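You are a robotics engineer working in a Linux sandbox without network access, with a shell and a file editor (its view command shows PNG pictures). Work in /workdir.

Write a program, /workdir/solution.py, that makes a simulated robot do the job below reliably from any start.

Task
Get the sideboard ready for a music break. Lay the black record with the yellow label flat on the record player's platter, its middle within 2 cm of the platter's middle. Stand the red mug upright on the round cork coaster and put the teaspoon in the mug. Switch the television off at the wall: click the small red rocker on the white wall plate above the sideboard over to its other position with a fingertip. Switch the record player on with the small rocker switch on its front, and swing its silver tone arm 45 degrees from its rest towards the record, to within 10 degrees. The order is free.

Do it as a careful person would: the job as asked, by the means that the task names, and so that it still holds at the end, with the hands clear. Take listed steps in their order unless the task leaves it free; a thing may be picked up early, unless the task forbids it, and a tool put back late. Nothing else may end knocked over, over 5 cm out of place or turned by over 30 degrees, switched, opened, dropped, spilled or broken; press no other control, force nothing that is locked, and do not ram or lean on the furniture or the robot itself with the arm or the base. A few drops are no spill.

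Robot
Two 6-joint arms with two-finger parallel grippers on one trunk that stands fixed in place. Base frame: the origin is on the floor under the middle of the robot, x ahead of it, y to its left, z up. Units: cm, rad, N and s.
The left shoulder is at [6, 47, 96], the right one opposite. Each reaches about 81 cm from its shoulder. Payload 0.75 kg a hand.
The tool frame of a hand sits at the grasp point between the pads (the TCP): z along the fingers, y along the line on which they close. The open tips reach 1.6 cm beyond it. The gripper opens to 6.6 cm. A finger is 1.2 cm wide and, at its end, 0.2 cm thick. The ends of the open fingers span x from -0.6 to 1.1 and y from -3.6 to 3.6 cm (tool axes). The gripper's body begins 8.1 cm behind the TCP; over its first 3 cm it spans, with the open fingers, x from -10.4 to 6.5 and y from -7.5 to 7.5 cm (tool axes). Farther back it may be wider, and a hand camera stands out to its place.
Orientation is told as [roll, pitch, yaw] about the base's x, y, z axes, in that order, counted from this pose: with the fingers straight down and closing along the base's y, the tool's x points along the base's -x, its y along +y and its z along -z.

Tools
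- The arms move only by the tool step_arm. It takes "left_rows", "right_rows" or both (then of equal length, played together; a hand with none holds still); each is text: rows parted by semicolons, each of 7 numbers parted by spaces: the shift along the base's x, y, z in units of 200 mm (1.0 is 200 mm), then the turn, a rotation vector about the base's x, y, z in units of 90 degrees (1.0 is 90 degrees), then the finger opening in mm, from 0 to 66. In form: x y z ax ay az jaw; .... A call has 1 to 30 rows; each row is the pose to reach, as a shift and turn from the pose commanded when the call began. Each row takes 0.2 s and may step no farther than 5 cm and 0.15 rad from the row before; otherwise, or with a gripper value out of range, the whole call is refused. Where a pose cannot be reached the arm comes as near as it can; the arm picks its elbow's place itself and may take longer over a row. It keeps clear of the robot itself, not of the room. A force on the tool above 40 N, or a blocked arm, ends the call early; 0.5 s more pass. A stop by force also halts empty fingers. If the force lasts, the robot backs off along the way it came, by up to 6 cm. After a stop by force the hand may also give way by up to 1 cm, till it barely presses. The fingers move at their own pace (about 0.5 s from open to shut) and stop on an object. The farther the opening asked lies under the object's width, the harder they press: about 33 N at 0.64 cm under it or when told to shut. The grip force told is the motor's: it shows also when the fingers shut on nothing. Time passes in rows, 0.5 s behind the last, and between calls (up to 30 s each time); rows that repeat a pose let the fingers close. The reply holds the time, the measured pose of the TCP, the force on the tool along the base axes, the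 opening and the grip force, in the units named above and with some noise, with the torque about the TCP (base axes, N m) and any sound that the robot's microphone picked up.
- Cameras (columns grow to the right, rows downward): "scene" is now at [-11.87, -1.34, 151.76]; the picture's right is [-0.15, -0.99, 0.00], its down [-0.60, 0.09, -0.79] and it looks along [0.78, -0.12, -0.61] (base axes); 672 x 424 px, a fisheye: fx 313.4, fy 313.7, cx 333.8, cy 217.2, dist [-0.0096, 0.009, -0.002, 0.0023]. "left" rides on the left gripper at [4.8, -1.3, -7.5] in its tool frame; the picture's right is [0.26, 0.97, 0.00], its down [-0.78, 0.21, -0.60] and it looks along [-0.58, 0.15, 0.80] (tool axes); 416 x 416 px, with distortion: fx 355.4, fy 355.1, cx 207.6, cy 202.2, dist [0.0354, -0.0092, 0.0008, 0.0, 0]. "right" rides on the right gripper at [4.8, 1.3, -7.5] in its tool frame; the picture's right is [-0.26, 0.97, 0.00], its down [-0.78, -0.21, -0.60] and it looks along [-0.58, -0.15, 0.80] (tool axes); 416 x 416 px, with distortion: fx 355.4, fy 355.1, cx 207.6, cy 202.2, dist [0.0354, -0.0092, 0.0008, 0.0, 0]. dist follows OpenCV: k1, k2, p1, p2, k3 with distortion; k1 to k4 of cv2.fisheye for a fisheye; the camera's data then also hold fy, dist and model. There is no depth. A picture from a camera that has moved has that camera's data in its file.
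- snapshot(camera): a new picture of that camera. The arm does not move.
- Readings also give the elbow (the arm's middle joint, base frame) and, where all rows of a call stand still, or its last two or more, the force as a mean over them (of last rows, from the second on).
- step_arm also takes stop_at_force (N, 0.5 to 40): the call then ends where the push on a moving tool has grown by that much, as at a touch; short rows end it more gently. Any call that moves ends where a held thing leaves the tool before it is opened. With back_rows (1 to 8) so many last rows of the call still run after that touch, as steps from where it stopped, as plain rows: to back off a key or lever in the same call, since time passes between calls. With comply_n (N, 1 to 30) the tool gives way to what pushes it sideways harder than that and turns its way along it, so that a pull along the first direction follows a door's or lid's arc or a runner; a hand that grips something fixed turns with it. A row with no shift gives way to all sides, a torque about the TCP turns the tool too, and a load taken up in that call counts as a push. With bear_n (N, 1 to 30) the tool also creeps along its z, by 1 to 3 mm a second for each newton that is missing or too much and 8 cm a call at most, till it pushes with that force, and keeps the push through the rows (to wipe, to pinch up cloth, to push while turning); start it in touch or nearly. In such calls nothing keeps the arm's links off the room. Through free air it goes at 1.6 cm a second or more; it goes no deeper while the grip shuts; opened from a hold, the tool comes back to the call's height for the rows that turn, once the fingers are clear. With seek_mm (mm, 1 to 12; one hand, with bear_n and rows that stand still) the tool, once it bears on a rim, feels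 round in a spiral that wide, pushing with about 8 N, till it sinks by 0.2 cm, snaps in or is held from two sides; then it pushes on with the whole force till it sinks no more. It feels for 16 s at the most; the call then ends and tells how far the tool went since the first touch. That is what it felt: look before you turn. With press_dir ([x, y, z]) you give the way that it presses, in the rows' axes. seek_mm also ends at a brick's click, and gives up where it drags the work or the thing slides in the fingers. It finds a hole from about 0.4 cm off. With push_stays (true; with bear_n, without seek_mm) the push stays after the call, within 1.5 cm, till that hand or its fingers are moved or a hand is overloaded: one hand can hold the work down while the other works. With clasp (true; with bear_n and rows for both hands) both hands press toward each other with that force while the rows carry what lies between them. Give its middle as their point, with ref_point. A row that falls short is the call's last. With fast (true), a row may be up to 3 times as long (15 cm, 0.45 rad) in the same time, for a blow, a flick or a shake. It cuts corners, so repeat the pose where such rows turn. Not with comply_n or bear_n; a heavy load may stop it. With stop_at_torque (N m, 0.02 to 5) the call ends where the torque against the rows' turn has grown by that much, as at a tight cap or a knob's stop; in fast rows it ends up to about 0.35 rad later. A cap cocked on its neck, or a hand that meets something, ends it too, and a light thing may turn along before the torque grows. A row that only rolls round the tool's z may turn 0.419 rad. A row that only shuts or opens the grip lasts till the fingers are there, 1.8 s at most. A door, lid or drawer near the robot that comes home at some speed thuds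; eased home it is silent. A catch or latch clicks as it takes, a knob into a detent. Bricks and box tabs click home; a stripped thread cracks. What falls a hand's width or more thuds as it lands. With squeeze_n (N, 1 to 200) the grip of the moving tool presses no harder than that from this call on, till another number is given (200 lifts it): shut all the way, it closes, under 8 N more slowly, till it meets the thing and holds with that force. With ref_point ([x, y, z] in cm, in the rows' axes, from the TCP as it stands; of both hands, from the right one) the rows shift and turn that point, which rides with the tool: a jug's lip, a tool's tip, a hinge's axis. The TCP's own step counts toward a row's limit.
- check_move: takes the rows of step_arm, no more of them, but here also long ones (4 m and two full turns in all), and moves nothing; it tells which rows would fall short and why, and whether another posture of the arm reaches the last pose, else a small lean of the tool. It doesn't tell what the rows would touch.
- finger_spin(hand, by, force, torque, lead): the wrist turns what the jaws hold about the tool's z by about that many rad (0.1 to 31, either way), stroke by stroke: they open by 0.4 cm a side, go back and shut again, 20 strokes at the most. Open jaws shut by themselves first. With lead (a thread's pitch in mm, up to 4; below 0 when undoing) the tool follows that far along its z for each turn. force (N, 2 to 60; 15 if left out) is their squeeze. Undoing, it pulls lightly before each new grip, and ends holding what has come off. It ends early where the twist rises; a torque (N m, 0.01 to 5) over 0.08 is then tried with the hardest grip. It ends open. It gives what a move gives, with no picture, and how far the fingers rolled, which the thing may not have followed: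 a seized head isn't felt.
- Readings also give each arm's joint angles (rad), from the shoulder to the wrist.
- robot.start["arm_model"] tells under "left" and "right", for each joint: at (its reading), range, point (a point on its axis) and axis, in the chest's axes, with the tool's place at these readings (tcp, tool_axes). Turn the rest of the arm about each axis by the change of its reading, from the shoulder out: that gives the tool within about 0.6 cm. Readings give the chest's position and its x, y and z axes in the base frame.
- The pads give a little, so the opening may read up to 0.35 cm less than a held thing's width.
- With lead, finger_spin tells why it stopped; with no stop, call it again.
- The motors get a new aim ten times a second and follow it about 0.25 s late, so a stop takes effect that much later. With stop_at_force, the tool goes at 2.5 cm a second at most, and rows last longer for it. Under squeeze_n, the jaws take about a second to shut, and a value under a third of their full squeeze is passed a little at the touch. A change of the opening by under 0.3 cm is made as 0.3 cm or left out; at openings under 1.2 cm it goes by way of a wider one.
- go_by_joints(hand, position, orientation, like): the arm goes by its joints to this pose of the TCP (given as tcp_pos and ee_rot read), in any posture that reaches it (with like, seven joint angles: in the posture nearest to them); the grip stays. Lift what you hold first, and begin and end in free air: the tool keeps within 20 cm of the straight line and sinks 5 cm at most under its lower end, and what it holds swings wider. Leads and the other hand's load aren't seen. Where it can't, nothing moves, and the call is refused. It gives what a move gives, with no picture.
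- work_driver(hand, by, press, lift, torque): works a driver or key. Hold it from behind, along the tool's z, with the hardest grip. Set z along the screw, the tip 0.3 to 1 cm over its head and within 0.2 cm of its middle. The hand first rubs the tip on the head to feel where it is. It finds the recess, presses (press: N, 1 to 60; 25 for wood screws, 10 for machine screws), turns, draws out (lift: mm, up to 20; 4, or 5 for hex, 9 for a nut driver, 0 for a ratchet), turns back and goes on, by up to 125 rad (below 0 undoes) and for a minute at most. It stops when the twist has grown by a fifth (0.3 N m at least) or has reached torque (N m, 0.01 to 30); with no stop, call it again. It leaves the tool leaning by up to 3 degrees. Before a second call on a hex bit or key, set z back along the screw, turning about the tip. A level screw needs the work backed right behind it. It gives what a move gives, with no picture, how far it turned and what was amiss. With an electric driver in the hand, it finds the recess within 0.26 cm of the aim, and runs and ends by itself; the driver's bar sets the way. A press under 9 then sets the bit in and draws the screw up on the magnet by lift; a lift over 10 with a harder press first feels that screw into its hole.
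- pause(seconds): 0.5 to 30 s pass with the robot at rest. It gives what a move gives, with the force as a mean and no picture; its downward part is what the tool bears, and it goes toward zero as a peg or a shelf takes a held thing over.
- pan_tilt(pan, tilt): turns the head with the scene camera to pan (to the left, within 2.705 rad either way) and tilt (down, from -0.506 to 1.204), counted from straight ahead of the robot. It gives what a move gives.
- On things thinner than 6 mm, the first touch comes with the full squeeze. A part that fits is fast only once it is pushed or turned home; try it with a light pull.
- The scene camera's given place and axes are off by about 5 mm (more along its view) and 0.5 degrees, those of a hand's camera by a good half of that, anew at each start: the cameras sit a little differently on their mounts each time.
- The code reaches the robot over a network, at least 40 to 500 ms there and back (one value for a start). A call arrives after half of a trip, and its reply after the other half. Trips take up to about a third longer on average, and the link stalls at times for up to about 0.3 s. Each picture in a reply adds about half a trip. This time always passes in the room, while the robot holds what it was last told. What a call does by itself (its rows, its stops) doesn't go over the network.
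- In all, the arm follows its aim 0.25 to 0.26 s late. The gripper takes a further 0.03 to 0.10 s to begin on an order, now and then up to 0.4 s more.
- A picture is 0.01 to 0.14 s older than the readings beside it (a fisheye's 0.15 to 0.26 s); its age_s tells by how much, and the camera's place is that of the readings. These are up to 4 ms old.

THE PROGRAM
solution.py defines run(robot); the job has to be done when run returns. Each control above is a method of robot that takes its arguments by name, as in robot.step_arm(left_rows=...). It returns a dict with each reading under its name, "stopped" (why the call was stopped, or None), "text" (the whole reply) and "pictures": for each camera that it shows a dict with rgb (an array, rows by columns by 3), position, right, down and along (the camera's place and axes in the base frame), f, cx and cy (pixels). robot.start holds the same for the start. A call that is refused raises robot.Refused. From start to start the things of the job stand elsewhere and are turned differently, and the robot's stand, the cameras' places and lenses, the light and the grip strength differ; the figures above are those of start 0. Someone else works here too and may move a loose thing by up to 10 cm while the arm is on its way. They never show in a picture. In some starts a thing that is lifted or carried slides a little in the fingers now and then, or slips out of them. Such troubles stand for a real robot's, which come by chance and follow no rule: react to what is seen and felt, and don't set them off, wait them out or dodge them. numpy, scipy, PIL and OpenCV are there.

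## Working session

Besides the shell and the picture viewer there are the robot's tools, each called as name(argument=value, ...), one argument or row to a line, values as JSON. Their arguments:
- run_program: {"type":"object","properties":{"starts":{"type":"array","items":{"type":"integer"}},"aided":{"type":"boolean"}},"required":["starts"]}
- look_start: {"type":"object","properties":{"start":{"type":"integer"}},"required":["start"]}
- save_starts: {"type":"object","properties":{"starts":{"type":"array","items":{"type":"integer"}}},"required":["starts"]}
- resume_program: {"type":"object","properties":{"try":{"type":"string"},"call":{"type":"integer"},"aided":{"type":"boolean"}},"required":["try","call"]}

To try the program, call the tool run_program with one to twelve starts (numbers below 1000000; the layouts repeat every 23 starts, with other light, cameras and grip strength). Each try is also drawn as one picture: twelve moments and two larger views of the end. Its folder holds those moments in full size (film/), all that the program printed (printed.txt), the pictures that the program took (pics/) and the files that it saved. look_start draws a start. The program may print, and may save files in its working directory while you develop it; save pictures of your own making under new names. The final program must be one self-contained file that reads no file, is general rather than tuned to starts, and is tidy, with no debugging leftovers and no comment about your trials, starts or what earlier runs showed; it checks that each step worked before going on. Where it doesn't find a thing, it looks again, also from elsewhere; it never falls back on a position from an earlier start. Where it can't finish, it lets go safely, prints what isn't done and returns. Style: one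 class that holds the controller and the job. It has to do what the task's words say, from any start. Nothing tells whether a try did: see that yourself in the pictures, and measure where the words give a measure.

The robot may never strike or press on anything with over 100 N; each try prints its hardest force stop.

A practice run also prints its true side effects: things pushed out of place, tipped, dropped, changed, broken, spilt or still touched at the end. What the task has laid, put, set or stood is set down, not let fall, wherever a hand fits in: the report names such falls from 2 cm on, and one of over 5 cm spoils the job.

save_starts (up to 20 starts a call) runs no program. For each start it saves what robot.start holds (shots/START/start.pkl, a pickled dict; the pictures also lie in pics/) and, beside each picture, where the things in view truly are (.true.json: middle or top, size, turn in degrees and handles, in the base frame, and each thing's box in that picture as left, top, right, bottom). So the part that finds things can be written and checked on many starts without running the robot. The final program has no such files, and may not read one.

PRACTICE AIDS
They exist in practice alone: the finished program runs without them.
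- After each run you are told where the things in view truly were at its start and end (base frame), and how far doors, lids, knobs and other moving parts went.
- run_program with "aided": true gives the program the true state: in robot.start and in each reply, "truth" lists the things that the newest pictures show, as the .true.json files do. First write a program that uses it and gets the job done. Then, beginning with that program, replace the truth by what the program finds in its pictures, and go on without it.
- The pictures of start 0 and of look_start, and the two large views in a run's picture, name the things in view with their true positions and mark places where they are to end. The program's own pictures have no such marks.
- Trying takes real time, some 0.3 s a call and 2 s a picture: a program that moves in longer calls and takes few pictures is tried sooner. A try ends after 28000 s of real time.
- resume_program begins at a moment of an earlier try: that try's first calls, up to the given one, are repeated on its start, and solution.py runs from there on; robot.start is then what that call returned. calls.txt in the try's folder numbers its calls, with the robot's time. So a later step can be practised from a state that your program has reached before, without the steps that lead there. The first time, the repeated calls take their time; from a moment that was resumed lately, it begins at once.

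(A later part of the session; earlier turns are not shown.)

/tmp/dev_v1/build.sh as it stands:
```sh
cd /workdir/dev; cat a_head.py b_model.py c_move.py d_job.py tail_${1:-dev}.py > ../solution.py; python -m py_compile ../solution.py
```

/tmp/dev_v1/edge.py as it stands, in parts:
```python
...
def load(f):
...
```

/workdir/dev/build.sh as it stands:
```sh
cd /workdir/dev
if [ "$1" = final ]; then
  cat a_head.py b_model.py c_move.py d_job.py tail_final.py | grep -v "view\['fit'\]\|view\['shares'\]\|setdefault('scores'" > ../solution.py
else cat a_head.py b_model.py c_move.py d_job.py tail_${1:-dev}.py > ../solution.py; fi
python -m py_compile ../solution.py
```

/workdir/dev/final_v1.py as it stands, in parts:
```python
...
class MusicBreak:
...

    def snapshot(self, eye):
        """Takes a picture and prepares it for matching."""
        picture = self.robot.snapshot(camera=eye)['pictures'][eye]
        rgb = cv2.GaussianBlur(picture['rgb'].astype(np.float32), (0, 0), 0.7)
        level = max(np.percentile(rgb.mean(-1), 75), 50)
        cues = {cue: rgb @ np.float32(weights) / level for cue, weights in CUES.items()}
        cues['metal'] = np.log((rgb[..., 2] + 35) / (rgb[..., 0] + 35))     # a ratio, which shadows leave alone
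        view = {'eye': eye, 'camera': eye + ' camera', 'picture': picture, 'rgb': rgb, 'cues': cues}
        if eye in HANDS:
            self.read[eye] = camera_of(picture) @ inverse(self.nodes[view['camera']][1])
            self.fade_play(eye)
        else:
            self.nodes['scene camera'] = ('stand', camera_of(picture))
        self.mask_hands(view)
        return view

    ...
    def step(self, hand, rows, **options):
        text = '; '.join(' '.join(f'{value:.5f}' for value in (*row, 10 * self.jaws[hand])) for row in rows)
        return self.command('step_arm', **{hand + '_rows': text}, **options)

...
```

run_program(
  starts=[243,244,245,246,247,248,249,250,251,252,253,254],
)

```text
start 243: the program ran to its end; ended at 354 s after 174 calls; force stops 0; side effects: none; picture: runs/020_start243/film.png
truly, at the start (base frame, cm): sea songs record middle [60.0, -31.0, 78.1], turned 90.0 degrees; record player platter top [52.4, 16.0, 76.4], turned 90.0 degrees; red mug middle [43.5, -35.1, 73.5], turned -172.0 degrees; cork coaster middle [63.3, -13.8, 69.3], turned 9.0 degrees; teaspoon middle [45.4, -24.9, 69.3], turned 118.0 degrees; television fused spur switch middle [75.4, -29.3, 96.8], turned to 12.0 degrees (shut -12.0, open 12.0); record player switch middle [38.9, 0.0, 72.4], turned to -12.0 degrees (shut -12.0, open 12.0); tone arm middle [50.9, 0.0, 77.7], turned to 0.0 degrees (shut 0.0, open 55.0); platter middle [52.4, 16.0, 75.8], turned to 0.0 degrees (shut 0.0, open 360.0); record player middle [52.4, 12.0, 72.9], turned -90.0 degrees
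truly, at the end (base frame, cm): sea songs record middle [53.2, 16.4, 76.5], turned -11.0 degrees; record player platter top [52.4, 16.0, 76.4], turned -78.0 degrees; red mug middle [64.8, -14.6, 74.1], turned -65.0 degrees; cork coaster middle [63.3, -13.8, 69.3], turned 9.0 degrees; teaspoon middle [66.0, -12.7, 76.1], turned 101.0 degrees; television fused spur switch middle [75.4, -29.3, 96.8], turned to -12.0 degrees (shut -12.0, open 12.0); record player switch middle [38.9, 0.0, 72.4], turned to 12.0 degrees (shut -12.0, open 12.0); tone arm middle [53.9, 7.0, 77.7], turned to 45.0 degrees (shut 0.0, open 55.0); volume dial middle [47.4, -59.0, 73.5], turned to 0.0 degrees (shut 0.0, open 240.0); television button middle [70.9, -64.0, 110.5], slid to -0.0 (shut 0.0, open 0.2); house blend capsule middle [40.0, -58.0, 70.3], turned 90.0 degrees; tuning dial middle [47.4, -65.0, 73.5], turned to 0.0 degrees (shut 0.0, open 270.0); radio middle [54.4, -56.0, 85.5], turned -90.0 degrees
truly, parts that move: television fused spur switch turns from -12 (shut) to 12 (open) degrees: 12 at the start, -12 to 12 on the way, -12 at the end; record player switch turns from -12 (shut) to 12 (open) degrees: -12 at the start, -12 to 12 on the way, 12 at the end; tone arm turns from 0 (shut) to 55 (open) degrees: 0 at the start, 0 to 45 on the way, 45 at the end; platter turns from 0 (shut) to 360 (open) degrees: 0 at the start, -2539 to 1.7 on the way, -2539 at the end; volume dial turns from 0 (shut) to 240 (open) degrees: 0 at the start, 0 to 0 on the way, 0 at the end; tuning dial turns from 0 (shut) to 270 (open) degrees: 0 at the start, 0 to 0 on the way, 0 at the end; television button slides from 0 (shut) to 2 (open) mm: -0 at the start, -0 to -0 on the way, -0 at the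 end; left games cupboard door turns from 0 (shut) to 95 (open) degrees: 0 at the start, 0 to 0 on the way, 0 at the end

start 244: the program ran to its end; ended at 283 s after 167 calls; force stops 1, the hardest at 40 N; side effects: none; picture: runs/020_start244/film.png
truly, at the start (base frame, cm): sea songs record middle [60.0, -31.0, 78.1], turned 90.0 degrees; record player platter top [52.4, 16.0, 76.4], turned 90.0 degrees; red mug middle [39.6, -43.2, 73.5], turned -21.0 degrees; cork coaster middle [61.7, -17.4, 69.3], turned 122.0 degrees; teaspoon middle [48.1, -16.0, 69.3], turned -174.0 degrees; television fused spur switch middle [75.4, -29.3, 96.8], turned to 12.0 degrees (shut -12.0, open 12.0); record player switch middle [38.9, 0.0, 72.4], turned to -12.0 degrees (shut -12.0, open 12.0); tone arm middle [50.9, 0.0, 77.7], turned to 0.0 degrees (shut 0.0, open 55.0); platter middle [52.4, 16.0, 75.8], turned to 0.0 degrees (shut 0.0, open 360.0); record player middle [52.4, 12.0, 72.9], turned -90.0 degrees
truly, at the end (base frame, cm): sea songs record middle [52.0, 16.1, 76.5], turned -145.0 degrees; record player platter top [52.4, 16.0, 76.4], turned 158.0 degrees; red mug middle [62.9, -17.8, 74.1], turned -31.0 degrees; cork coaster middle [61.7, -17.4, 69.3], turned 122.0 degrees; teaspoon middle [63.7, -17.0, 76.2], turned 76.0 degrees; television fused spur switch middle [75.4, -29.3, 96.8], turned to -12.0 degrees (shut -12.0, open 12.0); record player switch middle [38.9, 0.0, 72.4], turned to 12.0 degrees (shut -12.0, open 12.0); tone arm middle [53.9, 7.1, 77.7], turned to 45.2 degrees (shut 0.0, open 55.0); television button middle [70.9, -64.0, 110.5], slid to -0.0 (shut 0.0, open 0.2); volume dial middle [47.4,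 -59.0, 73.5], turned to 0.0 degrees (shut 0.0, open 240.0); tuning dial middle [47.4, -65.0, 73.5], turned to 0.0 degrees (shut 0.0, open 270.0); house blend capsule middle [40.0, -58.0, 70.3], turned 90.0 degrees; radio middle [54.4, -56.0, 85.5], turned -90.0 degrees
truly, parts that move: television fused spur switch turns from -12 (shut) to 12 (open) degrees: 12 at the start, -12 to 12 on the way, -12 at the end; record player switch turns from -12 (shut) to 12 (open) degrees: -12 at the start, -12 to 12 on the way, 12 at the end; tone arm turns from 0 (shut) to 55 (open) degrees: 0 at the start, 0 to 45.2 on the way, 45.2 at the end; platter turns from 0 (shut) to 360 (open) degrees: 0 at the start, -2229.5 to 7.3 on the way, -2229.5 at the end; volume dial turns from 0 (shut) to 240 (open) degrees: 0 at the start, 0 to 0 on the way, 0 at the end; tuning dial turns from 0 (shut) to 270 (open) degrees: 0 at the start, 0 to 0 on the way, 0 at the end; television button slides from 0 (shut) to 2 (open) mm: -0 at the start, -0 to -0 on the way, -0 at the end; right games cupboard door turns from 0 (shut) to 95 (open) degrees: 0 at the start, 0 to 0 on the way, 0 at the end

start 245: the program ran to its end; ended at 372 s after 175 calls; force stops 0; side effects: none; picture: runs/020_start245/film.png
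truly, at the start (base frame, cm): sea songs record middle [65.0, -31.0, 78.1], turned 90.0 degrees; record player platter top [57.4, 16.0, 76.4], turned 90.0 degrees; red mug middle [46.1, -46.2, 73.5], turned -166.0 degrees; cork coaster middle [63.1, -12.6, 69.3], turned 7.0 degrees; teaspoon middle [43.0, -31.4, 69.3], turned -151.0 degrees; television fused spur switch middle [80.4, -29.3, 96.8], turned to 12.0 degrees (shut -12.0, open 12.0); record player switch middle [43.9, 0.0, 72.4], turned to -12.0 degrees (shut -12.0, open 12.0); tone arm middle [55.9, 0.0, 77.7], turned to 0.0 degrees (shut 0.0, open 55.0); jar candle middle [65.0, -31.0, 73.5], turned 90.0 degrees; platter middle [57.4, 16.0, 75.8], turned to 0.0 degrees (shut 0.0, open 360.0); radio middle [59.4, -56.0, 85.5], turned -90.0 degrees; record player middle [57.4, 12.0, 72.9], turned -90.0 degrees
truly, at the end (base frame, cm): sea songs record middle [57.2, 15.6, 76.5], turned -152.0 degrees; record player platter top [57.4, 16.0, 76.4], turned 142.0 degrees; red mug middle [62.0, -12.7, 74.1], turned -164.0 degrees; cork coaster middle [63.2, -12.6, 69.3], turned 7.0 degrees; teaspoon middle [64.6, -10.7, 76.0], turned 150.0 degrees; record player switch middle [43.9, 0.0, 72.4], turned to 12.0 degrees (shut -12.0, open 12.0); tone arm middle [58.8, 7.0, 77.7], turned to 44.9 degrees (shut 0.0, open 55.0); house blend capsule middle [45.0, -58.0, 70.3], turned 90.0 degrees; volume dial middle [52.4, -59.0, 73.5], turned to 0.0 degrees (shut 0.0, open 240.0); tuning dial middle [52.4, -65.0, 73.5], turned to 0.0 degrees (shut 0.0, open 270.0)
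truly, parts that move: television fused spur switch turns from -12 (shut) to 12 (open) degrees: 12 at the start, -12 to 12 on the way, -12 at the end; record player switch turns from -12 (shut) to 12 (open) degrees: -12 at the start, -12 to 12 on the way, 12 at the end; tone arm turns from 0 (shut) to 55 (open) degrees: 0 at the start, 0 to 44.9 on the way, 44.9 at the end; platter turns from 0 (shut) to 360 (open) degrees: 0 at the start, -3133.9 to 2.9 on the way, -3133.9 at the end; volume dial turns from 0 (shut) to 240 (open) degrees: 0 at the start, 0 to 0 on the way, 0 at the end; tuning dial turns from 0 (shut) to 270 (open) degrees: 0 at the start, 0 to 0 on the way, 0 at the end; left games cupboard door turns from 0 (shut) to 95 (open) degrees: 0 at the start, 0 to 0 on the way, 0 at the end; record drawer slides from 0 (shut) to 300 (open) mm: 0 at the start, 0 to 0 on the way, 0 at the end

start 246: the program ran to its end; ended at 344 s after 203 calls; force stops 0; side effects: none; picture: runs/020_start246/film.png
truly, at the start (base frame, cm): sea songs record middle [60.0, -31.0, 78.1], turned 90.0 degrees; record player platter top [52.4, 16.0, 76.4], turned 90.0 degrees; red mug middle [38.1, -47.0, 73.5], turned -98.0 degrees; cork coaster middle [56.4, -16.7, 69.3], turned -161.0 degrees; teaspoon middle [46.1, -27.2, 69.3], turned 13.0 degrees; record player switch middle [38.9, 0.0, 72.4], turned to -12.0 degrees (shut -12.0, open 12.0); tone arm middle [50.9, 0.0, 77.7], turned to 0.0 degrees (shut 0.0, open 55.0); platter middle [52.4, 16.0, 75.8], turned to 0.0 degrees (shut 0.0, open 360.0); jar candle middle [60.0, -31.0, 73.5], turned 90.0 degrees; record player middle [52.4, 12.0, 72.9], turned -90.0 degrees
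truly, at the end (base frame, cm): sea songs record middle [52.1, 16.9, 76.5], turned 68.0 degrees; record player platter top [52.4, 16.0, 76.4], turned 0.0 degrees; red mug middle [57.7, -17.2, 74.1], turned -18.0 degrees; cork coaster middle [56.4, -16.7, 69.3], turned -161.0 degrees; teaspoon middle [57.9, -17.3, 76.0], turned 67.0 degrees; record player switch middle [38.9, 0.0, 72.4], turned to 12.0 degrees (shut -12.0, open 12.0); tone arm middle [53.9, 7.1, 77.7], turned to 45.2 degrees (shut 0.0, open 55.0); volume dial middle [47.4, -59.0, 73.5], turned to 0.0 degrees (shut 0.0, open 240.0); television button middle [70.9, -64.0, 110.5], slid to -0.0 (shut 0.0, open 0.2); house blend capsule middle [40.0, -58.0, 70.3], turned 90.0 degrees; tuning dial middle [47.4, -65.0, 73.5], turned to 0.0 degrees (shut 0.0, open 270.0); radio middle [54.4, -56.0, 85.5], turned -90.0 degrees
truly, parts that move: record player switch turns from -12 (shut) to 12 (open) degrees: -12 at the start, -12 to 12 on the way, 12 at the end; tone arm turns from 0 (shut) to 55 (open) degrees: 0 at the start, 0 to 45.2 on the way, 45.2 at the end; platter turns from 0 (shut) to 360 (open) degrees: 0 at the start, 0 to 2 on the way, 2 at the end; volume dial turns from 0 (shut) to 240 (open) degrees: 0 at the start, 0 to 0 on the way, 0 at the end; tuning dial turns from 0 (shut) to 270 (open) degrees: 0 at the start, 0 to 0 on the way, 0 at the end; television button slides from 0 (shut) to 2 (open) mm: -0 at the start, -0 to -0 on the way, -0 at the end; left games cupboard door turns from 0 (shut) to 95 (open) degrees: 0 at the start, 0 to 0 on the way, 0 at the end; record drawer slides from 0 (shut) to 300 (open) mm: 0 at the start, 0 to 0 on the way, 0 at the end
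Trouble: the spoon is no longer where it was

start 247: the program ran to its end; ended at 363 s after 214 calls; force stops 3, the hardest at 40 N; side effects: none; picture: runs/020_start247/film.png
truly, at the start (base frame, cm): sea songs record middle [60.0, -26.0, 78.1], turned 90.0 degrees; record player platter top [52.4, 21.0, 76.4], turned 90.0 degrees; red mug middle [39.8, -32.9, 73.5], turned -42.0 degrees; cork coaster middle [65.1, -12.8, 69.3], turned -151.0 degrees; teaspoon middle [46.5, -16.3, 69.3], turned -128.0 degrees; television fused spur switch middle [75.4, -24.3, 96.8], turned to 12.0 degrees (shut -12.0, open 12.0); record player switch middle [38.9, 5.0, 72.4], turned to -12.0 degrees (shut -12.0, open 12.0); tone arm middle [50.9, 5.0, 77.7], turned to 0.0 degrees (shut 0.0, open 55.0); platter middle [52.4, 21.0, 75.8], turned to 0.0 degrees (shut 0.0, open 360.0); record player middle [52.4, 17.0, 72.9], turned -90.0 degrees
truly, at the end (base frame, cm): sea songs record middle [52.3, 21.0, 76.5], turned 160.0 degrees; record player platter top [52.4, 21.0, 76.4], turned 98.0 degrees; red mug middle [65.4, -13.4, 74.1], turned -104.0 degrees; cork coaster middle [65.0, -12.8, 69.3], turned -151.0 degrees; teaspoon middle [67.9, -11.6, 76.2], turned 92.0 degrees; record player switch middle [38.9, 5.0, 72.4], turned to 12.0 degrees (shut -12.0, open 12.0); tone arm middle [53.9, 12.1, 77.7], turned to 45.6 degrees (shut 0.0, open 55.0); television button middle [70.9, -59.0, 110.5], slid to -0.0 (shut 0.0, open 0.2); tuning dial middle [47.4, -60.0, 73.5], turned to 0.0 degrees (shut 0.0, open 270.0); volume dial middle [47.4, -54.0, 73.5], turned to 0.0 degrees (shut 0.0, open 240.0); house blend capsule middle [40.0,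 -53.0, 70.3], turned 90.0 degrees; radio middle [54.4, -51.0, 85.5], turned -90.0 degrees
truly, parts that move: television fused spur switch turns from -12 (shut) to 12 (open) degrees: 12 at the start, -12 to 12 on the way, -12 at the end; record player switch turns from -12 (shut) to 12 (open) degrees: -12 at the start, -12 to 12 on the way, 12 at the end; tone arm turns from 0 (shut) to 55 (open) degrees: 0 at the start, 0 to 45.6 on the way, 45.6 at the end; platter turns from 0 (shut) to 360 (open) degrees: 0 at the start, -2590.1 to 10.2 on the way, -2590.1 at the end; tuning dial turns from 0 (shut) to 270 (open) degrees: 0 at the start, 0 to 0 on the way, 0 at the end; volume dial turns from 0 (shut) to 240 (open) degrees: 0 at the start, 0 to 0 on the way, 0 at the end; television button slides from 0 (shut) to 2 (open) mm: -0 at the start, -0 to -0 on the way, -0 at the end; left games cupboard door turns from 0 (shut) to 95 (open) degrees: 0 at the start, 0 to 0 on the way, 0 at the end
Trouble: the right arm cannot follow its line
Trouble: the right arm was stopped (right hand): the force on the tool passed its limit at 40 N (the readings are from after the stop); the commanded pose is now the measured one
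Trouble: the right arm was stopped in row 6 (right hand): the force on the tool passed its limit at 40 N (the readings are from after the stop); the commanded pose is now the measured one
Trouble: the right arm was stopped in row 4 (right hand): the force on the tool passed its limit at 40 N (the readings are from after the stop); the commanded pose is now the measured one

start 248: the program ran to its end; ended at 322 s after 185 calls; force stops 0; side effects: none; picture: runs/020_start248/film.png
truly, at the start (base frame, cm): sea songs record middle [60.0, -31.0, 78.1], turned 90.0 degrees; record player platter top [52.4, 16.0, 76.4], turned 90.0 degrees; red mug middle [40.8, -42.4, 73.5], turned -164.0 degrees; cork coaster middle [66.8, -19.6, 69.3], turned -73.0 degrees; teaspoon middle [40.2, -19.2, 69.3], turned -39.0 degrees; television fused spur switch middle [75.4, -29.3, 96.8], turned to 12.0 degrees (shut -12.0, open 12.0); record player switch middle [38.9, 0.0, 72.4], turned to -12.0 degrees (shut -12.0, open 12.0); tone arm middle [50.9, 0.0, 77.7], turned to 0.0 degrees (shut 0.0, open 55.0); platter middle [52.4, 16.0, 75.8], turned to 0.0 degrees (shut 0.0, open 360.0); record player middle [52.4, 12.0, 72.9], turned -90.0 degrees
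truly, at the end (base frame, cm): sea songs record middle [52.5, 15.6, 76.5], turned -81.0 degrees; record player platter top [52.4, 16.0, 76.4], turned -140.0 degrees; red mug middle [66.3, -21.2, 74.1], turned -104.0 degrees; cork coaster middle [66.8, -19.6, 69.3], turned -73.0 degrees; teaspoon middle [68.7, -19.9, 76.2], turned 74.0 degrees; record player switch middle [38.9, 0.0, 72.4], turned to 12.0 degrees (shut -12.0, open 12.0); tone arm middle [53.9, 7.1, 77.7], turned to 45.2 degrees (shut 0.0, open 55.0); television button middle [70.9, -64.0, 110.5], slid to -0.0 (shut 0.0, open 0.2); volume dial middle [47.4, -59.0, 73.5], turned to 0.0 degrees (shut 0.0, open 240.0); house blend capsule middle [40.0, -58.0, 70.3], turned 90.0 degrees; tuning dial middle [47.4, -65.0, 73.5], turned to 0.0 degrees (shut 0.0, open 270.0); radio middle [54.4, -56.0, 85.5], turned -90.0 degrees
truly, parts that move: television fused spur switch turns from -12 (shut) to 12 (open) degrees: 12 at the start, -12 to 12 on the way, -12 at the end; record player switch turns from -12 (shut) to 12 (open) degrees: -12 at the start, -12 to 12 on the way, 12 at the end; tone arm turns from 0 (shut) to 55 (open) degrees: 0 at the start, 0 to 45.2 on the way, 45.2 at the end; platter turns from 0 (shut) to 360 (open) degrees: 0 at the start, -2949.7 to 4.3 on the way, -2949.7 at the end; volume dial turns from 0 (shut) to 240 (open) degrees: 0 at the start, 0 to 0 on the way, 0 at the end; tuning dial turns from 0 (shut) to 270 (open) degrees: 0 at the start, 0 to 0 on the way, 0 at the end; television button slides from 0 (shut) to 2 (open) mm: -0 at the start, -0 to -0 on the way, -0 at the end; right games cupboard door turns from 0 (shut) to 95 (open) degrees: 0 at the start, 0 to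 0 on the way, 0 at the end
Trouble: the mug is no longer where it was

start 249: the program ran to its end; ended at 306 s after 169 calls; force stops 0; side effects: none; picture: runs/020_start249/film.png
truly, at the start (base frame, cm): sea songs record middle [60.0, -31.0, 78.1], turned 90.0 degrees; record player platter top [52.4, 16.0, 76.4], turned 90.0 degrees; red mug middle [40.3, -43.9, 73.5], turned -121.0 degrees; cork coaster middle [62.7, -18.1, 69.3], turned 73.0 degrees; teaspoon middle [40.3, -16.5, 69.3], turned 14.0 degrees; television fused spur switch middle [75.4, -29.3, 96.8], turned to 12.0 degrees (shut -12.0, open 12.0); record player switch middle [38.9, 0.0, 72.4], turned to -12.0 degrees (shut -12.0, open 12.0); tone arm middle [50.9, 0.0, 77.7], turned to 0.0 degrees (shut 0.0, open 55.0); platter middle [52.4, 16.0, 75.8], turned to 0.0 degrees (shut 0.0, open 360.0); record player middle [52.4, 12.0, 72.9], turned -90.0 degrees
truly, at the end (base frame, cm): sea songs record middle [52.5, 15.4, 76.5], turned -116.0 degrees; record player platter top [52.4, 16.0, 76.4], turned 177.0 degrees; red mug middle [64.0, -19.2, 74.1], turned -45.0 degrees; cork coaster middle [62.7, -18.1, 69.3], turned 73.0 degrees; teaspoon middle [64.8, -18.1, 76.1], turned 77.0 degrees; television fused spur switch middle [75.4, -29.3, 96.8], turned to -12.0 degrees (shut -12.0, open 12.0); record player switch middle [38.9, 0.0, 72.4], turned to 12.0 degrees (shut -12.0, open 12.0); tone arm middle [53.9, 7.1, 77.7], turned to 45.1 degrees (shut 0.0, open 55.0); television button middle [70.9, -64.0, 110.5], slid to -0.0 (shut 0.0, open 0.2); volume dial middle [47.4, -59.0, 73.5], turned to 0.0 degrees (shut 0.0, open 240.0); tuning dial middle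 [47.4, -65.0, 73.5], turned to 0.0 degrees (shut 0.0, open 270.0); house blend capsule middle [40.0, -58.0, 70.3], turned 90.0 degrees; radio middle [54.4, -56.0, 85.5], turned -90.0 degrees
truly, parts that move: television fused spur switch turns from -12 (shut) to 12 (open) degrees: 12 at the start, -12 to 12 on the way, -12 at the end; record player switch turns from -12 (shut) to 12 (open) degrees: -12 at the start, -12 to 12 on the way, 12 at the end; tone arm turns from 0 (shut) to 55 (open) degrees: 0 at the start, 0 to 45.1 on the way, 45.1 at the end; platter turns from 0 (shut) to 360 (open) degrees: 0 at the start, -2037.4 to 1.6 on the way, -2037.4 at the end; volume dial turns from 0 (shut) to 240 (open) degrees: 0 at the start, 0 to 0 on the way, 0 at the end; tuning dial turns from 0 (shut) to 270 (open) degrees: 0 at the start, 0 to 0 on the way, 0 at the end; television button slides from 0 (shut) to 2 (open) mm: -0 at the start, -0 to -0 on the way, -0 at the end; left games cupboard door turns from 0 (shut) to 95 (open) degrees: 0 at the start, 0 to 0 on the way, 0 at the end

start 250: the program ran to its end; ended at 337 s after 171 calls; force stops 1, the hardest at 40 N; side effects: none; picture: runs/020_start250/film.png
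truly, at the start (base frame, cm): sea songs record middle [65.0, -31.0, 78.1], turned 90.0 degrees; record player platter top [57.4, 16.0, 76.4], turned 90.0 degrees; red mug middle [45.6, -38.8, 73.5], turned 104.0 degrees; cork coaster middle [59.4, -18.6, 69.3], turned -70.0 degrees; teaspoon middle [44.7, -22.4, 69.3], turned 142.0 degrees; television fused spur switch middle [80.4, -29.3, 96.8], turned to 12.0 degrees (shut -12.0, open 12.0); record player switch middle [43.9, 0.0, 72.4], turned to -12.0 degrees (shut -12.0, open 12.0); tone arm middle [55.9, 0.0, 77.7], turned to 0.0 degrees (shut 0.0, open 55.0); jar candle middle [65.0, -31.0, 73.5], turned 90.0 degrees; radio middle [59.4, -56.0, 85.5], turned -90.0 degrees; platter middle [57.4, 16.0, 75.8], turned to 0.0 degrees (shut 0.0, open 360.0); volume dial middle [52.4, -59.0, 73.5], turned to 0.0 degrees (shut 0.0, open 240.0); house blend capsule middle [45.0, -58.0, 70.3], turned 90.0 degrees
truly, at the end (base frame, cm): sea songs record middle [57.6, 15.6, 76.5], turned -107.0 degrees; record player platter top [57.4, 16.0, 76.4], turned -176.0 degrees; red mug middle [58.5, -17.2, 74.1], turned 118.0 degrees; cork coaster middle [59.4, -18.6, 69.3], turned -70.0 degrees; teaspoon middle [60.9, -18.0, 76.0], turned 106.0 degrees; record player switch middle [43.9, 0.0, 72.4], turned to 12.0 degrees (shut -12.0, open 12.0); tone arm middle [58.9, 7.1, 77.7], turned to 45.1 degrees (shut 0.0, open 55.0); house blend capsule middle [45.0, -58.0, 70.3], turned 90.0 degrees; volume dial middle [52.4, -59.0, 73.5], turned to 0.0 degrees (shut 0.0, open 240.0); tuning dial middle [52.4, -65.0, 73.5], turned to 0.0 degrees (shut 0.0, open 270.0)
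truly, parts that move: television fused spur switch turns from -12 (shut) to 12 (open) degrees: 12 at the start, -12 to 12 on the way, -12 at the end; record player switch turns from -12 (shut) to 12 (open) degrees: -12 at the start, -12 to 12 on the way, 12 at the end; tone arm turns from 0 (shut) to 55 (open) degrees: 0 at the start, 0 to 45.1 on the way, 45.1 at the end; platter turns from 0 (shut) to 360 (open) degrees: 0 at the start, -3970.4 to 0.8 on the way, -3970.4 at the end; volume dial turns from 0 (shut) to 240 (open) degrees: 0 at the start, 0 to 0 on the way, 0 at the end; tuning dial turns from 0 (shut) to 270 (open) degrees: 0 at the start, 0 to 0 on the way, 0 at the end; left games cupboard door turns from 0 (shut) to 95 (open) degrees: 0 at the start, 0 to 0 on the way, 0 at the end; record drawer slides from 0 (shut) to 300 (open) mm: 0 at the start, 0 to 0 on the way, 0 at the end

start 251: the program ran to its end; ended at 331 s after 195 calls; force stops 0; side effects: none; picture: runs/020_start251/film.png
truly, at the start (base frame, cm): sea songs record middle [60.0, -26.0, 78.1], turned 90.0 degrees; record player platter top [52.4, 21.0, 76.4], turned 90.0 degrees; red mug middle [39.4, -40.4, 73.5], turned -47.0 degrees; cork coaster middle [59.7, -14.9, 69.3], turned -176.0 degrees; teaspoon middle [44.6, -20.7, 69.3], turned -137.0 degrees; television fused spur switch middle [75.4, -24.3, 96.8], turned to 12.0 degrees (shut -12.0, open 12.0); record player switch middle [38.9, 5.0, 72.4], turned to -12.0 degrees (shut -12.0, open 12.0); tone arm middle [50.9, 5.0, 77.7], turned to 0.0 degrees (shut 0.0, open 55.0); platter middle [52.4, 21.0, 75.8], turned to 0.0 degrees (shut 0.0, open 360.0); record player middle [52.4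, 17.0, 72.9], turned -90.0 degrees
truly, at the end (base frame, cm): sea songs record middle [52.0, 20.9, 76.5], turned -172.0 degrees; record player platter top [52.4, 21.0, 76.4], turned 118.0 degrees; red mug middle [60.7, -15.8, 74.1], turned -54.0 degrees; cork coaster middle [59.8, -14.9, 69.3], turned -176.0 degrees; record player switch middle [38.9, 5.0, 72.4], turned to 12.0 degrees (shut -12.0, open 12.0); tone arm middle [53.6, 11.8, 77.7], turned to 43.0 degrees (shut 0.0, open 55.0); television button middle [70.9, -59.0, 110.5], slid to -0.0 (shut 0.0, open 0.2); tuning dial middle [47.4, -60.0, 73.5], turned to 0.0 degrees (shut 0.0, open 270.0); volume dial middle [47.4, -54.0, 73.5], turned to 0.0 degrees (shut 0.0, open 240.0); house blend capsule middle [40.0, -53.0, 70.3], turned 90.0 degrees; radio middle [54.4, -51.0, 85.5], turned -90.0 degrees
truly, parts that move: television fused spur switch turns from -12 (shut) to 12 (open) degrees: 12 at the start, -12 to 12 on the way, -12 at the end; record player switch turns from -12 (shut) to 12 (open) degrees: -12 at the start, -12 to 12 on the way, 12 at the end; tone arm turns from 0 (shut) to 55 (open) degrees: 0 at the start, 0 to 45.4 on the way, 43 at the end; platter turns from 0 (shut) to 360 (open) degrees: 0 at the start, -2482.8 to 2 on the way, -2482.8 at the end; tuning dial turns from 0 (shut) to 270 (open) degrees: 0 at the start, 0 to 0 on the way, 0 at the end; volume dial turns from 0 (shut) to 240 (open) degrees: 0 at the start, 0 to 0 on the way, 0 at the end; television button slides from 0 (shut) to 2 (open) mm: -0 at the start, -0 to -0 on the way, -0 at the end; left games cupboard door turns from 0 (shut) to 95 (open) degrees: 0 at the start, 0 to 0 on the way, 0 at the end

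start 252: the program ran to its end; ended at 311 s after 182 calls; force stops 0; side effects: none; picture: runs/020_start252/film.png
truly, at the start (base frame, cm): sea songs record middle [60.0, -26.0, 78.1], turned 90.0 degrees; record player platter top [52.4, 21.0, 76.4], turned 90.0 degrees; red mug middle [40.0, -38.9, 73.5], turned 113.0 degrees; cork coaster middle [52.3, -7.4, 69.3], turned 75.0 degrees; teaspoon middle [47.3, -23.1, 69.3], turned 71.0 degrees; record player switch middle [38.9, 5.0, 72.4], turned to -12.0 degrees (shut -12.0, open 12.0); tone arm middle [50.9, 5.0, 77.7], turned to 0.0 degrees (shut 0.0, open 55.0); radio middle [54.4, -51.0, 85.5], turned -90.0 degrees; jar candle middle [60.0, -26.0, 73.5], turned 90.0 degrees; volume dial middle [47.4, -54.0, 73.5], turned to 0.0 degrees (shut 0.0, open 240.0); platter middle [52.4, 21.0, 75.8], turned to 0.0 degrees (shut 0.0, open 360.0); house blend capsule middle [40.0, -53.0, 70.3], turned 90.0 degrees; record player middle [52.4, 17.0, 72.9], turned -90.0 degrees
truly, at the end (base frame, cm): sea songs record middle [52.0, 21.5, 76.5], turned 85.0 degrees; record player platter top [52.4, 21.0, 76.4], turned 10.0 degrees; red mug middle [50.8, -6.6, 74.1], turned 155.0 degrees; cork coaster middle [52.3, -7.4, 69.3], turned 75.0 degrees; teaspoon middle [53.5, -6.8, 75.8], turned 110.0 degrees; record player switch middle [38.9, 5.0, 72.4], turned to 12.0 degrees (shut -12.0, open 12.0); tone arm middle [53.8, 12.0, 77.7], turned to 44.5 degrees (shut 0.0, open 55.0); television button middle [70.9, -59.0, 110.5], slid to -0.0 (shut 0.0, open 0.2); volume dial middle [47.4, -54.0, 73.5], turned to 0.0 degrees (shut 0.0, open 240.0); tuning dial middle [47.4, -60.0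, 73.5], turned to 0.0 degrees (shut 0.0, open 270.0); house blend capsule middle [40.0, -53.0, 70.3], turned 90.0 degrees; radio middle [54.4, -51.0, 85.5], turned -90.0 degrees
truly, parts that move: record player switch turns from -12 (shut) to 12 (open) degrees: -12 at the start, -12 to 12 on the way, 12 at the end; tone arm turns from 0 (shut) to 55 (open) degrees: 0 at the start, 0 to 44.5 on the way, 44.5 at the end; volume dial turns from 0 (shut) to 240 (open) degrees: 0 at the start, 0 to 0 on the way, 0 at the end; platter turns from 0 (shut) to 360 (open) degrees: 0 at the start, -2829.7 to 1.6 on the way, -2829.7 at the end; tuning dial turns from 0 (shut) to 270 (open) degrees: 0 at the start, 0 to 0 on the way, 0 at the end; television button slides from 0 (shut) to 2 (open) mm: -0 at the start, -0 to -0 on the way, -0 at the end; left games cupboard door turns from 0 (shut) to 95 (open) degrees: 0 at the start, 0 to 0 on the way, 0 at the end; record drawer slides from 0 (shut) to 300 (open) mm: 0 at the start, 0 to 0 on the way, 0 at the end

start 253: the program ran to its end; ended at 339 s after 166 calls; force stops 0; side effects: none; picture: runs/020_start253/film.png
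truly, at the start (base frame, cm): sea songs record middle [60.0, -31.0, 78.1], turned 90.0 degrees; record player platter top [52.4, 16.0, 76.4], turned 90.0 degrees; red mug middle [40.6, -42.8, 73.5], turned -25.0 degrees; cork coaster middle [65.4, -14.0, 69.3], turned 93.0 degrees; teaspoon middle [40.6, -33.0, 69.3], turned -102.0 degrees; television fused spur switch middle [75.4, -29.3, 96.8], turned to 12.0 degrees (shut -12.0, open 12.0); record player switch middle [38.9, 0.0, 72.4], turned to -12.0 degrees (shut -12.0, open 12.0); tone arm middle [50.9, 0.0, 77.7], turned to 0.0 degrees (shut 0.0, open 55.0); platter middle [52.4, 16.0, 75.8], turned to 0.0 degrees (shut 0.0, open 360.0); radio middle [54.4, -56.0, 85.5], turned -90.0 degrees; record player middle [52.4, 12.0, 72.9], turned -90.0 degrees; jar candle middle [60.0, -31.0, 73.5], turned 90.0 degrees; volume dial middle [47.4, -59.0, 73.5], turned to 0.0 degrees (shut 0.0, open 240.0)
truly, at the end (base frame, cm): sea songs record middle [51.8, 15.8, 76.5], turned -150.0 degrees; record player platter top [52.4, 16.0, 76.4], turned 154.0 degrees; red mug middle [65.7, -15.6, 74.1], turned -74.0 degrees; cork coaster middle [65.5, -14.0, 69.3], turned 93.0 degrees; teaspoon middle [66.9, -12.7, 76.2], turned 141.0 degrees; television fused spur switch middle [75.4, -29.3, 96.8], turned to -12.0 degrees (shut -12.0, open 12.0); record player switch middle [38.9, 0.0, 72.4], turned to 12.0 degrees (shut -12.0, open 12.0); tone arm middle [53.8, 7.0, 77.7], turned to 44.7 degrees (shut 0.0, open 55.0); television button middle [70.9, -64.0, 110.5], slid to -0.0 (shut 0.0, open 0.2); volume dial middle [47.4, -59.0, 73.5], turned to 0.0 degrees (shut 0.0, open 240.0); tuning dial middle [47.4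, -65.0, 73.5], turned to 0.0 degrees (shut 0.0, open 270.0); house blend capsule middle [40.0, -58.0, 70.3], turned 90.0 degrees; radio middle [54.4, -56.0, 85.5], turned -90.0 degrees
truly, parts that move: television fused spur switch turns from -12 (shut) to 12 (open) degrees: 12 at the start, -12 to 12 on the way, -12 at the end; record player switch turns from -12 (shut) to 12 (open) degrees: -12 at the start, -12 to 12 on the way, 12 at the end; tone arm turns from 0 (shut) to 55 (open) degrees: 0 at the start, 0 to 44.7 on the way, 44.7 at the end; platter turns from 0 (shut) to 360 (open) degrees: 0 at the start, -2322.7 to 8.4 on the way, -2322.7 at the end; volume dial turns from 0 (shut) to 240 (open) degrees: 0 at the start, 0 to 0 on the way, 0 at the end; tuning dial turns from 0 (shut) to 270 (open) degrees: 0 at the start, 0 to 0 on the way, 0 at the end; television button slides from 0 (shut) to 2 (open) mm: -0 at the start, -0 to -0 on the way, -0 at the end; right games cupboard door turns from 0 (shut) to 95 (open) degrees: 0 at the start, 0 to 0 on the way, 0 at the end

start 254: the program ran to its end; ended at 347 s after 197 calls; force stops 1, the hardest at 40 N; side effects: none; picture: runs/020_start254/film.png
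truly, at the start (base frame, cm): sea songs record middle [65.0, -36.0, 78.1], turned 90.0 degrees; record player platter top [57.4, 11.0, 76.4], turned 90.0 degrees; red mug middle [48.8, -35.6, 73.5], turned -68.0 degrees; cork coaster middle [61.9, -19.8, 69.3], turned 51.0 degrees; teaspoon middle [45.6, -20.9, 69.3], turned -75.0 degrees; television fused spur switch middle [80.4, -34.3, 96.8], turned to 12.0 degrees (shut -12.0, open 12.0); record player switch middle [43.9, -5.0, 72.4], turned to -12.0 degrees (shut -12.0, open 12.0); tone arm middle [55.9, -5.0, 77.7], turned to 0.0 degrees (shut 0.0, open 55.0); platter middle [57.4, 11.0, 75.8], turned to 0.0 degrees (shut 0.0, open 360.0); record player middle [57.4, 7.0, 72.9], turned -90.0 degrees
truly, at the end (base frame, cm): sea songs record middle [57.2, 11.2, 76.5], turned -3.0 degrees; record player platter top [57.4, 11.0, 76.4], turned -68.0 degrees; red mug middle [63.4, -20.7, 74.1], turned -49.0 degrees; cork coaster middle [61.9, -19.8, 69.3], turned 51.0 degrees; teaspoon middle [64.2, -19.6, 76.1], turned 87.0 degrees; television fused spur switch middle [80.4, -34.3, 96.8], turned to -12.0 degrees (shut -12.0, open 12.0); tone arm middle [59.1, 2.2, 77.7], turned to 46.6 degrees (shut 0.0, open 55.0); house blend capsule middle [45.0, -63.0, 70.3], turned 90.0 degrees; volume dial middle [52.4, -64.0, 73.5], turned to 0.0 degrees (shut 0.0, open 240.0)
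truly, parts that move: television fused spur switch turns from -12 (shut) to 12 (open) degrees: 12 at the start, -12 to 12 on the way, -12 at the end; record player switch turns from -12 (shut) to 12 (open) degrees: -12 at the start, -12 to 12 on the way, 12 at the end; tone arm turns from 0 (shut) to 55 (open) degrees: 0 at the start, 0 to 46.8 on the way, 46.6 at the end; platter turns from 0 (shut) to 360 (open) degrees: 0 at the start, -1978.2 to 0.3 on the way, -1978.2 at the end; volume dial turns from 0 (shut) to 240 (open) degrees: 0 at the start, 0 to 0 on the way, 0 at the end; tuning dial turns from 0 (shut) to 270 (open) degrees: 0 at the start, 0 to 0 on the way, 0 at the end; left games cupboard door turns from 0 (shut) to 95 (open) degrees: 0 at the start, 0 to 0 on the way, 0 at the end; right games cupboard door turns from 0 (shut) to 95 (open) degrees: 0 at the start, 0 to 0 on the way, 0 at the end
```

```bash
cd /workdir/dev; md5sum ../solution.py; for r in 246 252 251; do echo == $r; ls ../runs/020_start$r/pics/*.png | xargs -n1 basename | tr '\n' ' ' | sed 's/.png//g'; echo; done; head -3 ../runs/020_start247/calls.txt; cat ../runs/020_start246/pics/$(ls ../runs/020_start246/pics | grep json | tail -3 | head -1) | head -c 600
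```

```text
e433efcdfa25fe6606ac7687188e2cbf  ../solution.py
== 246
000_left 000_right 000_scene 005_scene 006_scene 007_left 009_left 012_left 014_left 017_right 020_right 023_right 026_right 029_right 033_right 036_right 042_right 046_right 047_scene 060_left 063_right 066_right 068_right 072_right 078_right 083_right 084_scene 094_right 097_right 099_right 103_scene 105_right 108_right 110_right 112_right 115_scene 119_right 122_right 127_right 131_right 132_right 133_scene 141_right 143_right 146_right 149_right 154_right 158_right 159_right 160_scene 168_right 171_right 174_right 185_right 190_left 193_right 195_right 199_left 201_left 212_left 214_left 219_right 233_left 235_scene 
== 252
000_left 000_right 000_scene 005_scene 006_scene 007_left 009_left 012_left 014_left 017_right 020_right 023_right 027_right 029_right 033_right 037_right 043_right 046_right 047_scene 061_left 063_left 072_left 076_right 078_right 081_right 084_right 090_right 096_right 097_scene 105_right 107_right 111_right 114_scene 116_right 119_right 122_right 127_right 131_right 132_right 133_scene 141_right 145_right 148_right 160_right 165_left 168_right 171_right 175_left 177_left 189_left 191_left 196_right 210_left 212_scene 
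== 251
000_left 000_right 000_scene 005_scene 006_scene 007_left 009_left 012_left 014_left 017_right 020_right 023_right 026_right 029_right 033_right 037_right 043_right 046_right 047_scene 060_left 062_left 071_left 075_right 077_right 080_right 083_right 089_right 093_right 094_scene 103_right 105_right 109_right 112_scene 114_right 117_right 120_right 125_right 130_right 131_right 132_scene 140_right 143_right 149_right 160_right 165_left 168_right 170_right 174_left 176_left 187_left 189_left 195_right 208_left 212_left 223_left 226_scene 
1 1.3 s pan_tilt
2 3.5 s go_by_joints
3 5.9 s go_by_joints
{"position": [25.19, 1.73, 78.84], "right": [0.1988, 0.961, 0.1917], "down": [0.2464, -0.2384, 0.9394], "along": [0.9485, -0.1396, -0.2842], "f": 355.4, "cx": 207.6, "cy": 202.2, "fy": 355.1, "dist": [0.0354, -0.0092, 0.0008, 0.0, 0], "model": "radial", "age_s": 0.051}
```

View /workdir/runs/020_start247/film.png

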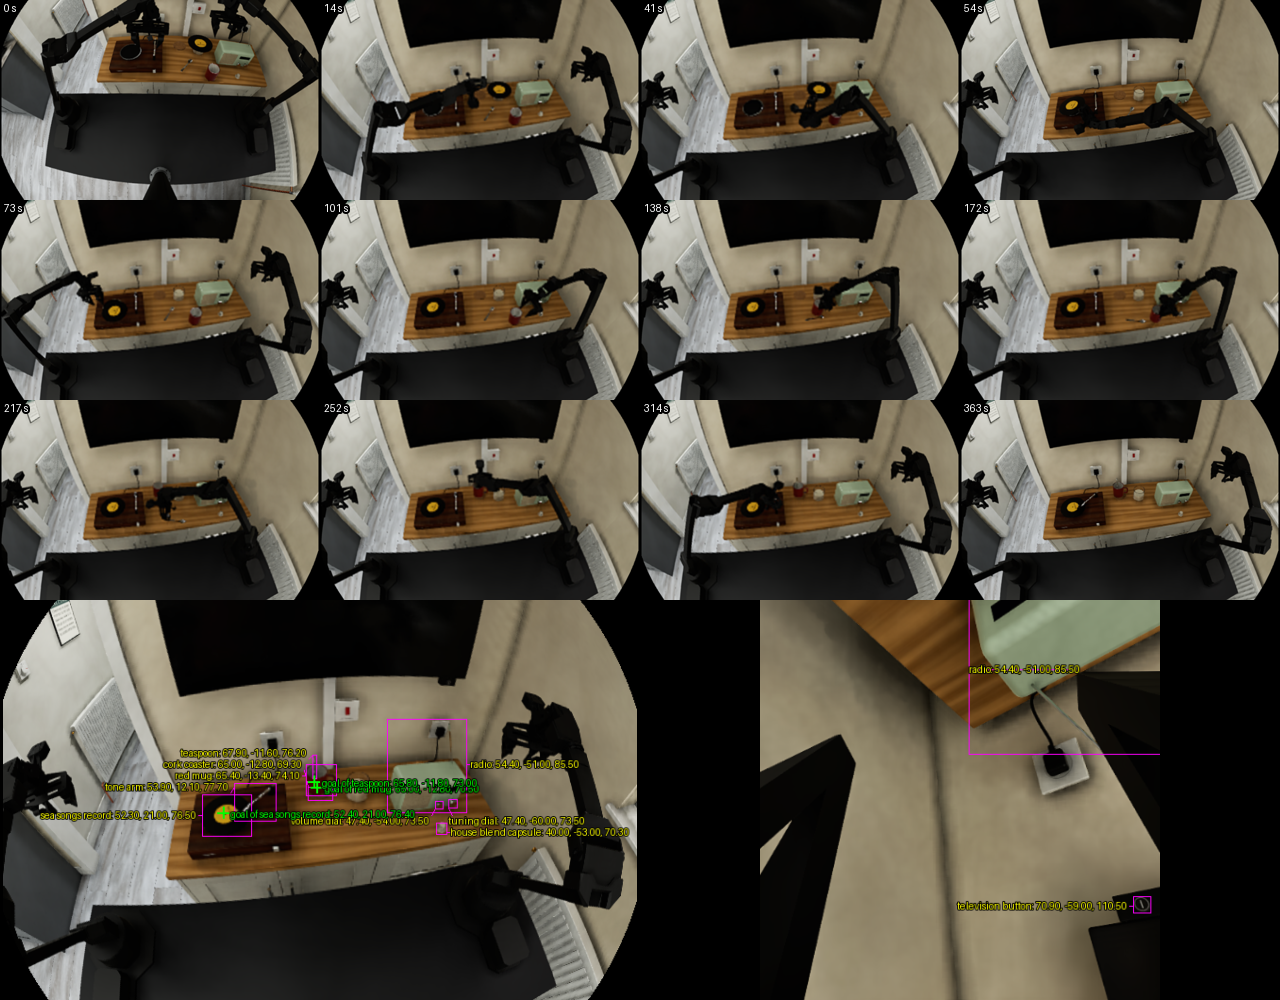

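```bash
cd /workdir/dev; cat > vf.py <<'E'
"vf.py runs..: wall rocker before / after (turned upright) and the last look into the mug"
import sys,json,glob,cv2,numpy as np
rows=[]
for run in sys.argv[1:]:
    P=[(f,json.load(open(f))) for f in sorted(glob.glob(f'/workdir/runs/{run}/pics/*.json')) if 'scene' not in f and 'true' not in f and '/000' not in f]
    def up(f,j,size,c=None):
        im=cv2.imread(f[:-5]+'.png');a=np.degrees(np.arctan2(j['right'][2],-j['down'][2])) if c is not None else 0
        M=cv2.getRotationMatrix2D(tuple(map(float,c if c is not None else (208,170))),a,260/size);M[:,2]+=np.array([130,130])-(c if c is not None else (208,170))
        im=cv2.warpAffine(im,M,(260,260));cv2.putText(im,run[-3:]+'/'+f.split('/')[-1][:3]+(' az%.0f'%np.degrees(np.arctan2(j['along'][1],j['along'][0])) if c is not None else ''),(3,16),0,.55,(0,200,255),2);return im
    ims=[]
    for f,j in P:
        t=np.array(j['position'])+20*np.array(j['along'])
        if t[0]>70 and t[2]>88 and abs(abs(np.degrees(np.arctan2(j['along'][1],j['along'][0])))-50)<22:
            im=cv2.imread(f[:-5]+'.png').astype(int);red=(im[...,2]>1.8*im[...,1])&(im[...,2]>60)&(im[...,1]<1.35*im[...,0]+8);red[260:]=0;red[:,:120]=0;red[:,300:]=0
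            if red.sum()>150: ims.append(up(f,j,110,np.median(np.argwhere(red),0)[::-1]))
    ims=[ims[0],ims[-1]] if ims else []
    mug=[(f,j) for f,j in P if j['along'][2]<-.9 and 'right' in f and 100<j['position'][2]<110 and -25<j['position'][1]<2]
    ims+=[up(*x,300) for x in mug[-3:]]
    rows.append(np.hstack(ims+[np.zeros((260,260,3),np.uint8)]*(5-len(ims))))
cv2.imwrite('s.png',np.vstack(rows))
E
python3 vf.py 020_start243 020_start246 020_start252 020_start251
```

```text
(no output)
```

View /workdir/dev/s.png

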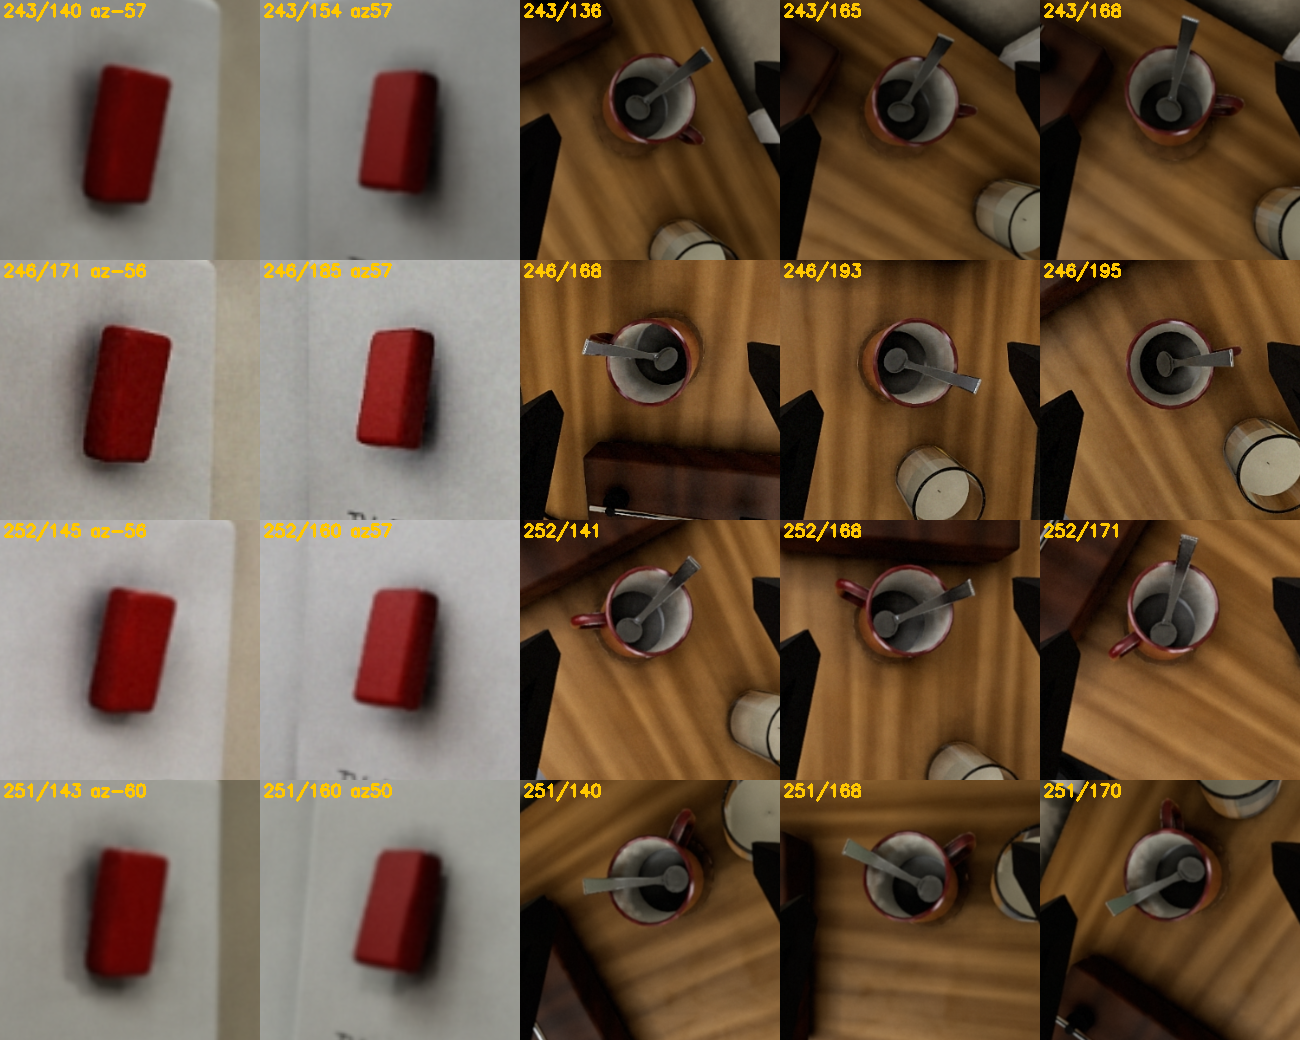

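```bash
cd /workdir/dev; sed -n 60,125p ../runs/020_start247/calls.txt | tr '\n' ';' | sed 's/ s / /g; s/step_arm/st/g; s/go_by_joints/go/g; s/snapshot/snap/g'; sh build.sh dev
```

```text
60 89.2 go;61 91.5 go;62 91.6 snap;63 94.0 go;64 94.1 snap;65 100.9 go;66 101.0 snap;67 102.5 st;68 103.8 st;69 103.9 snap;70 106.3 st;71 107.2 st;72 108.4 st;73 109.8 st;74 109.9 snap;75 118.2 st;76 122.5 st;77 123.3 st;78 123.4 snap;79 123.9 snap;80 125.7 st;81 126.5 st;82 127.6 st;83 127.6 snap;84 130.0 go;85 130.1 snap;86 138.3 st;87 141.8 st;88 142.8 st;89 143.6 st;90 145.6 st;91 145.6 snap;92 148.2 st;93 150.1 st;94 152.6 st;95 154.4 st;96 157.2 go;97 157.2 snap;98 163.3 go;99 163.4 snap;100 165.0 st;101 166.4 st;102 166.4 snap;103 168.8 st;104 169.5 st;105 170.7 st;106 172.1 st;107 172.9 st;108 173.1 snap;109 181.6 st;110 186.2 st;111 187.1 st;112 187.9 st;113 188.0 snap;114 188.5 snap;115 190.5 st;116 191.4 st;117 192.6 st;118 194.4 st;119 197.0 st;120 198.8 st;121 201.2 go;122 201.3 snap;123 206.8 go;124 206.8 snap;125 208.8 go;
```

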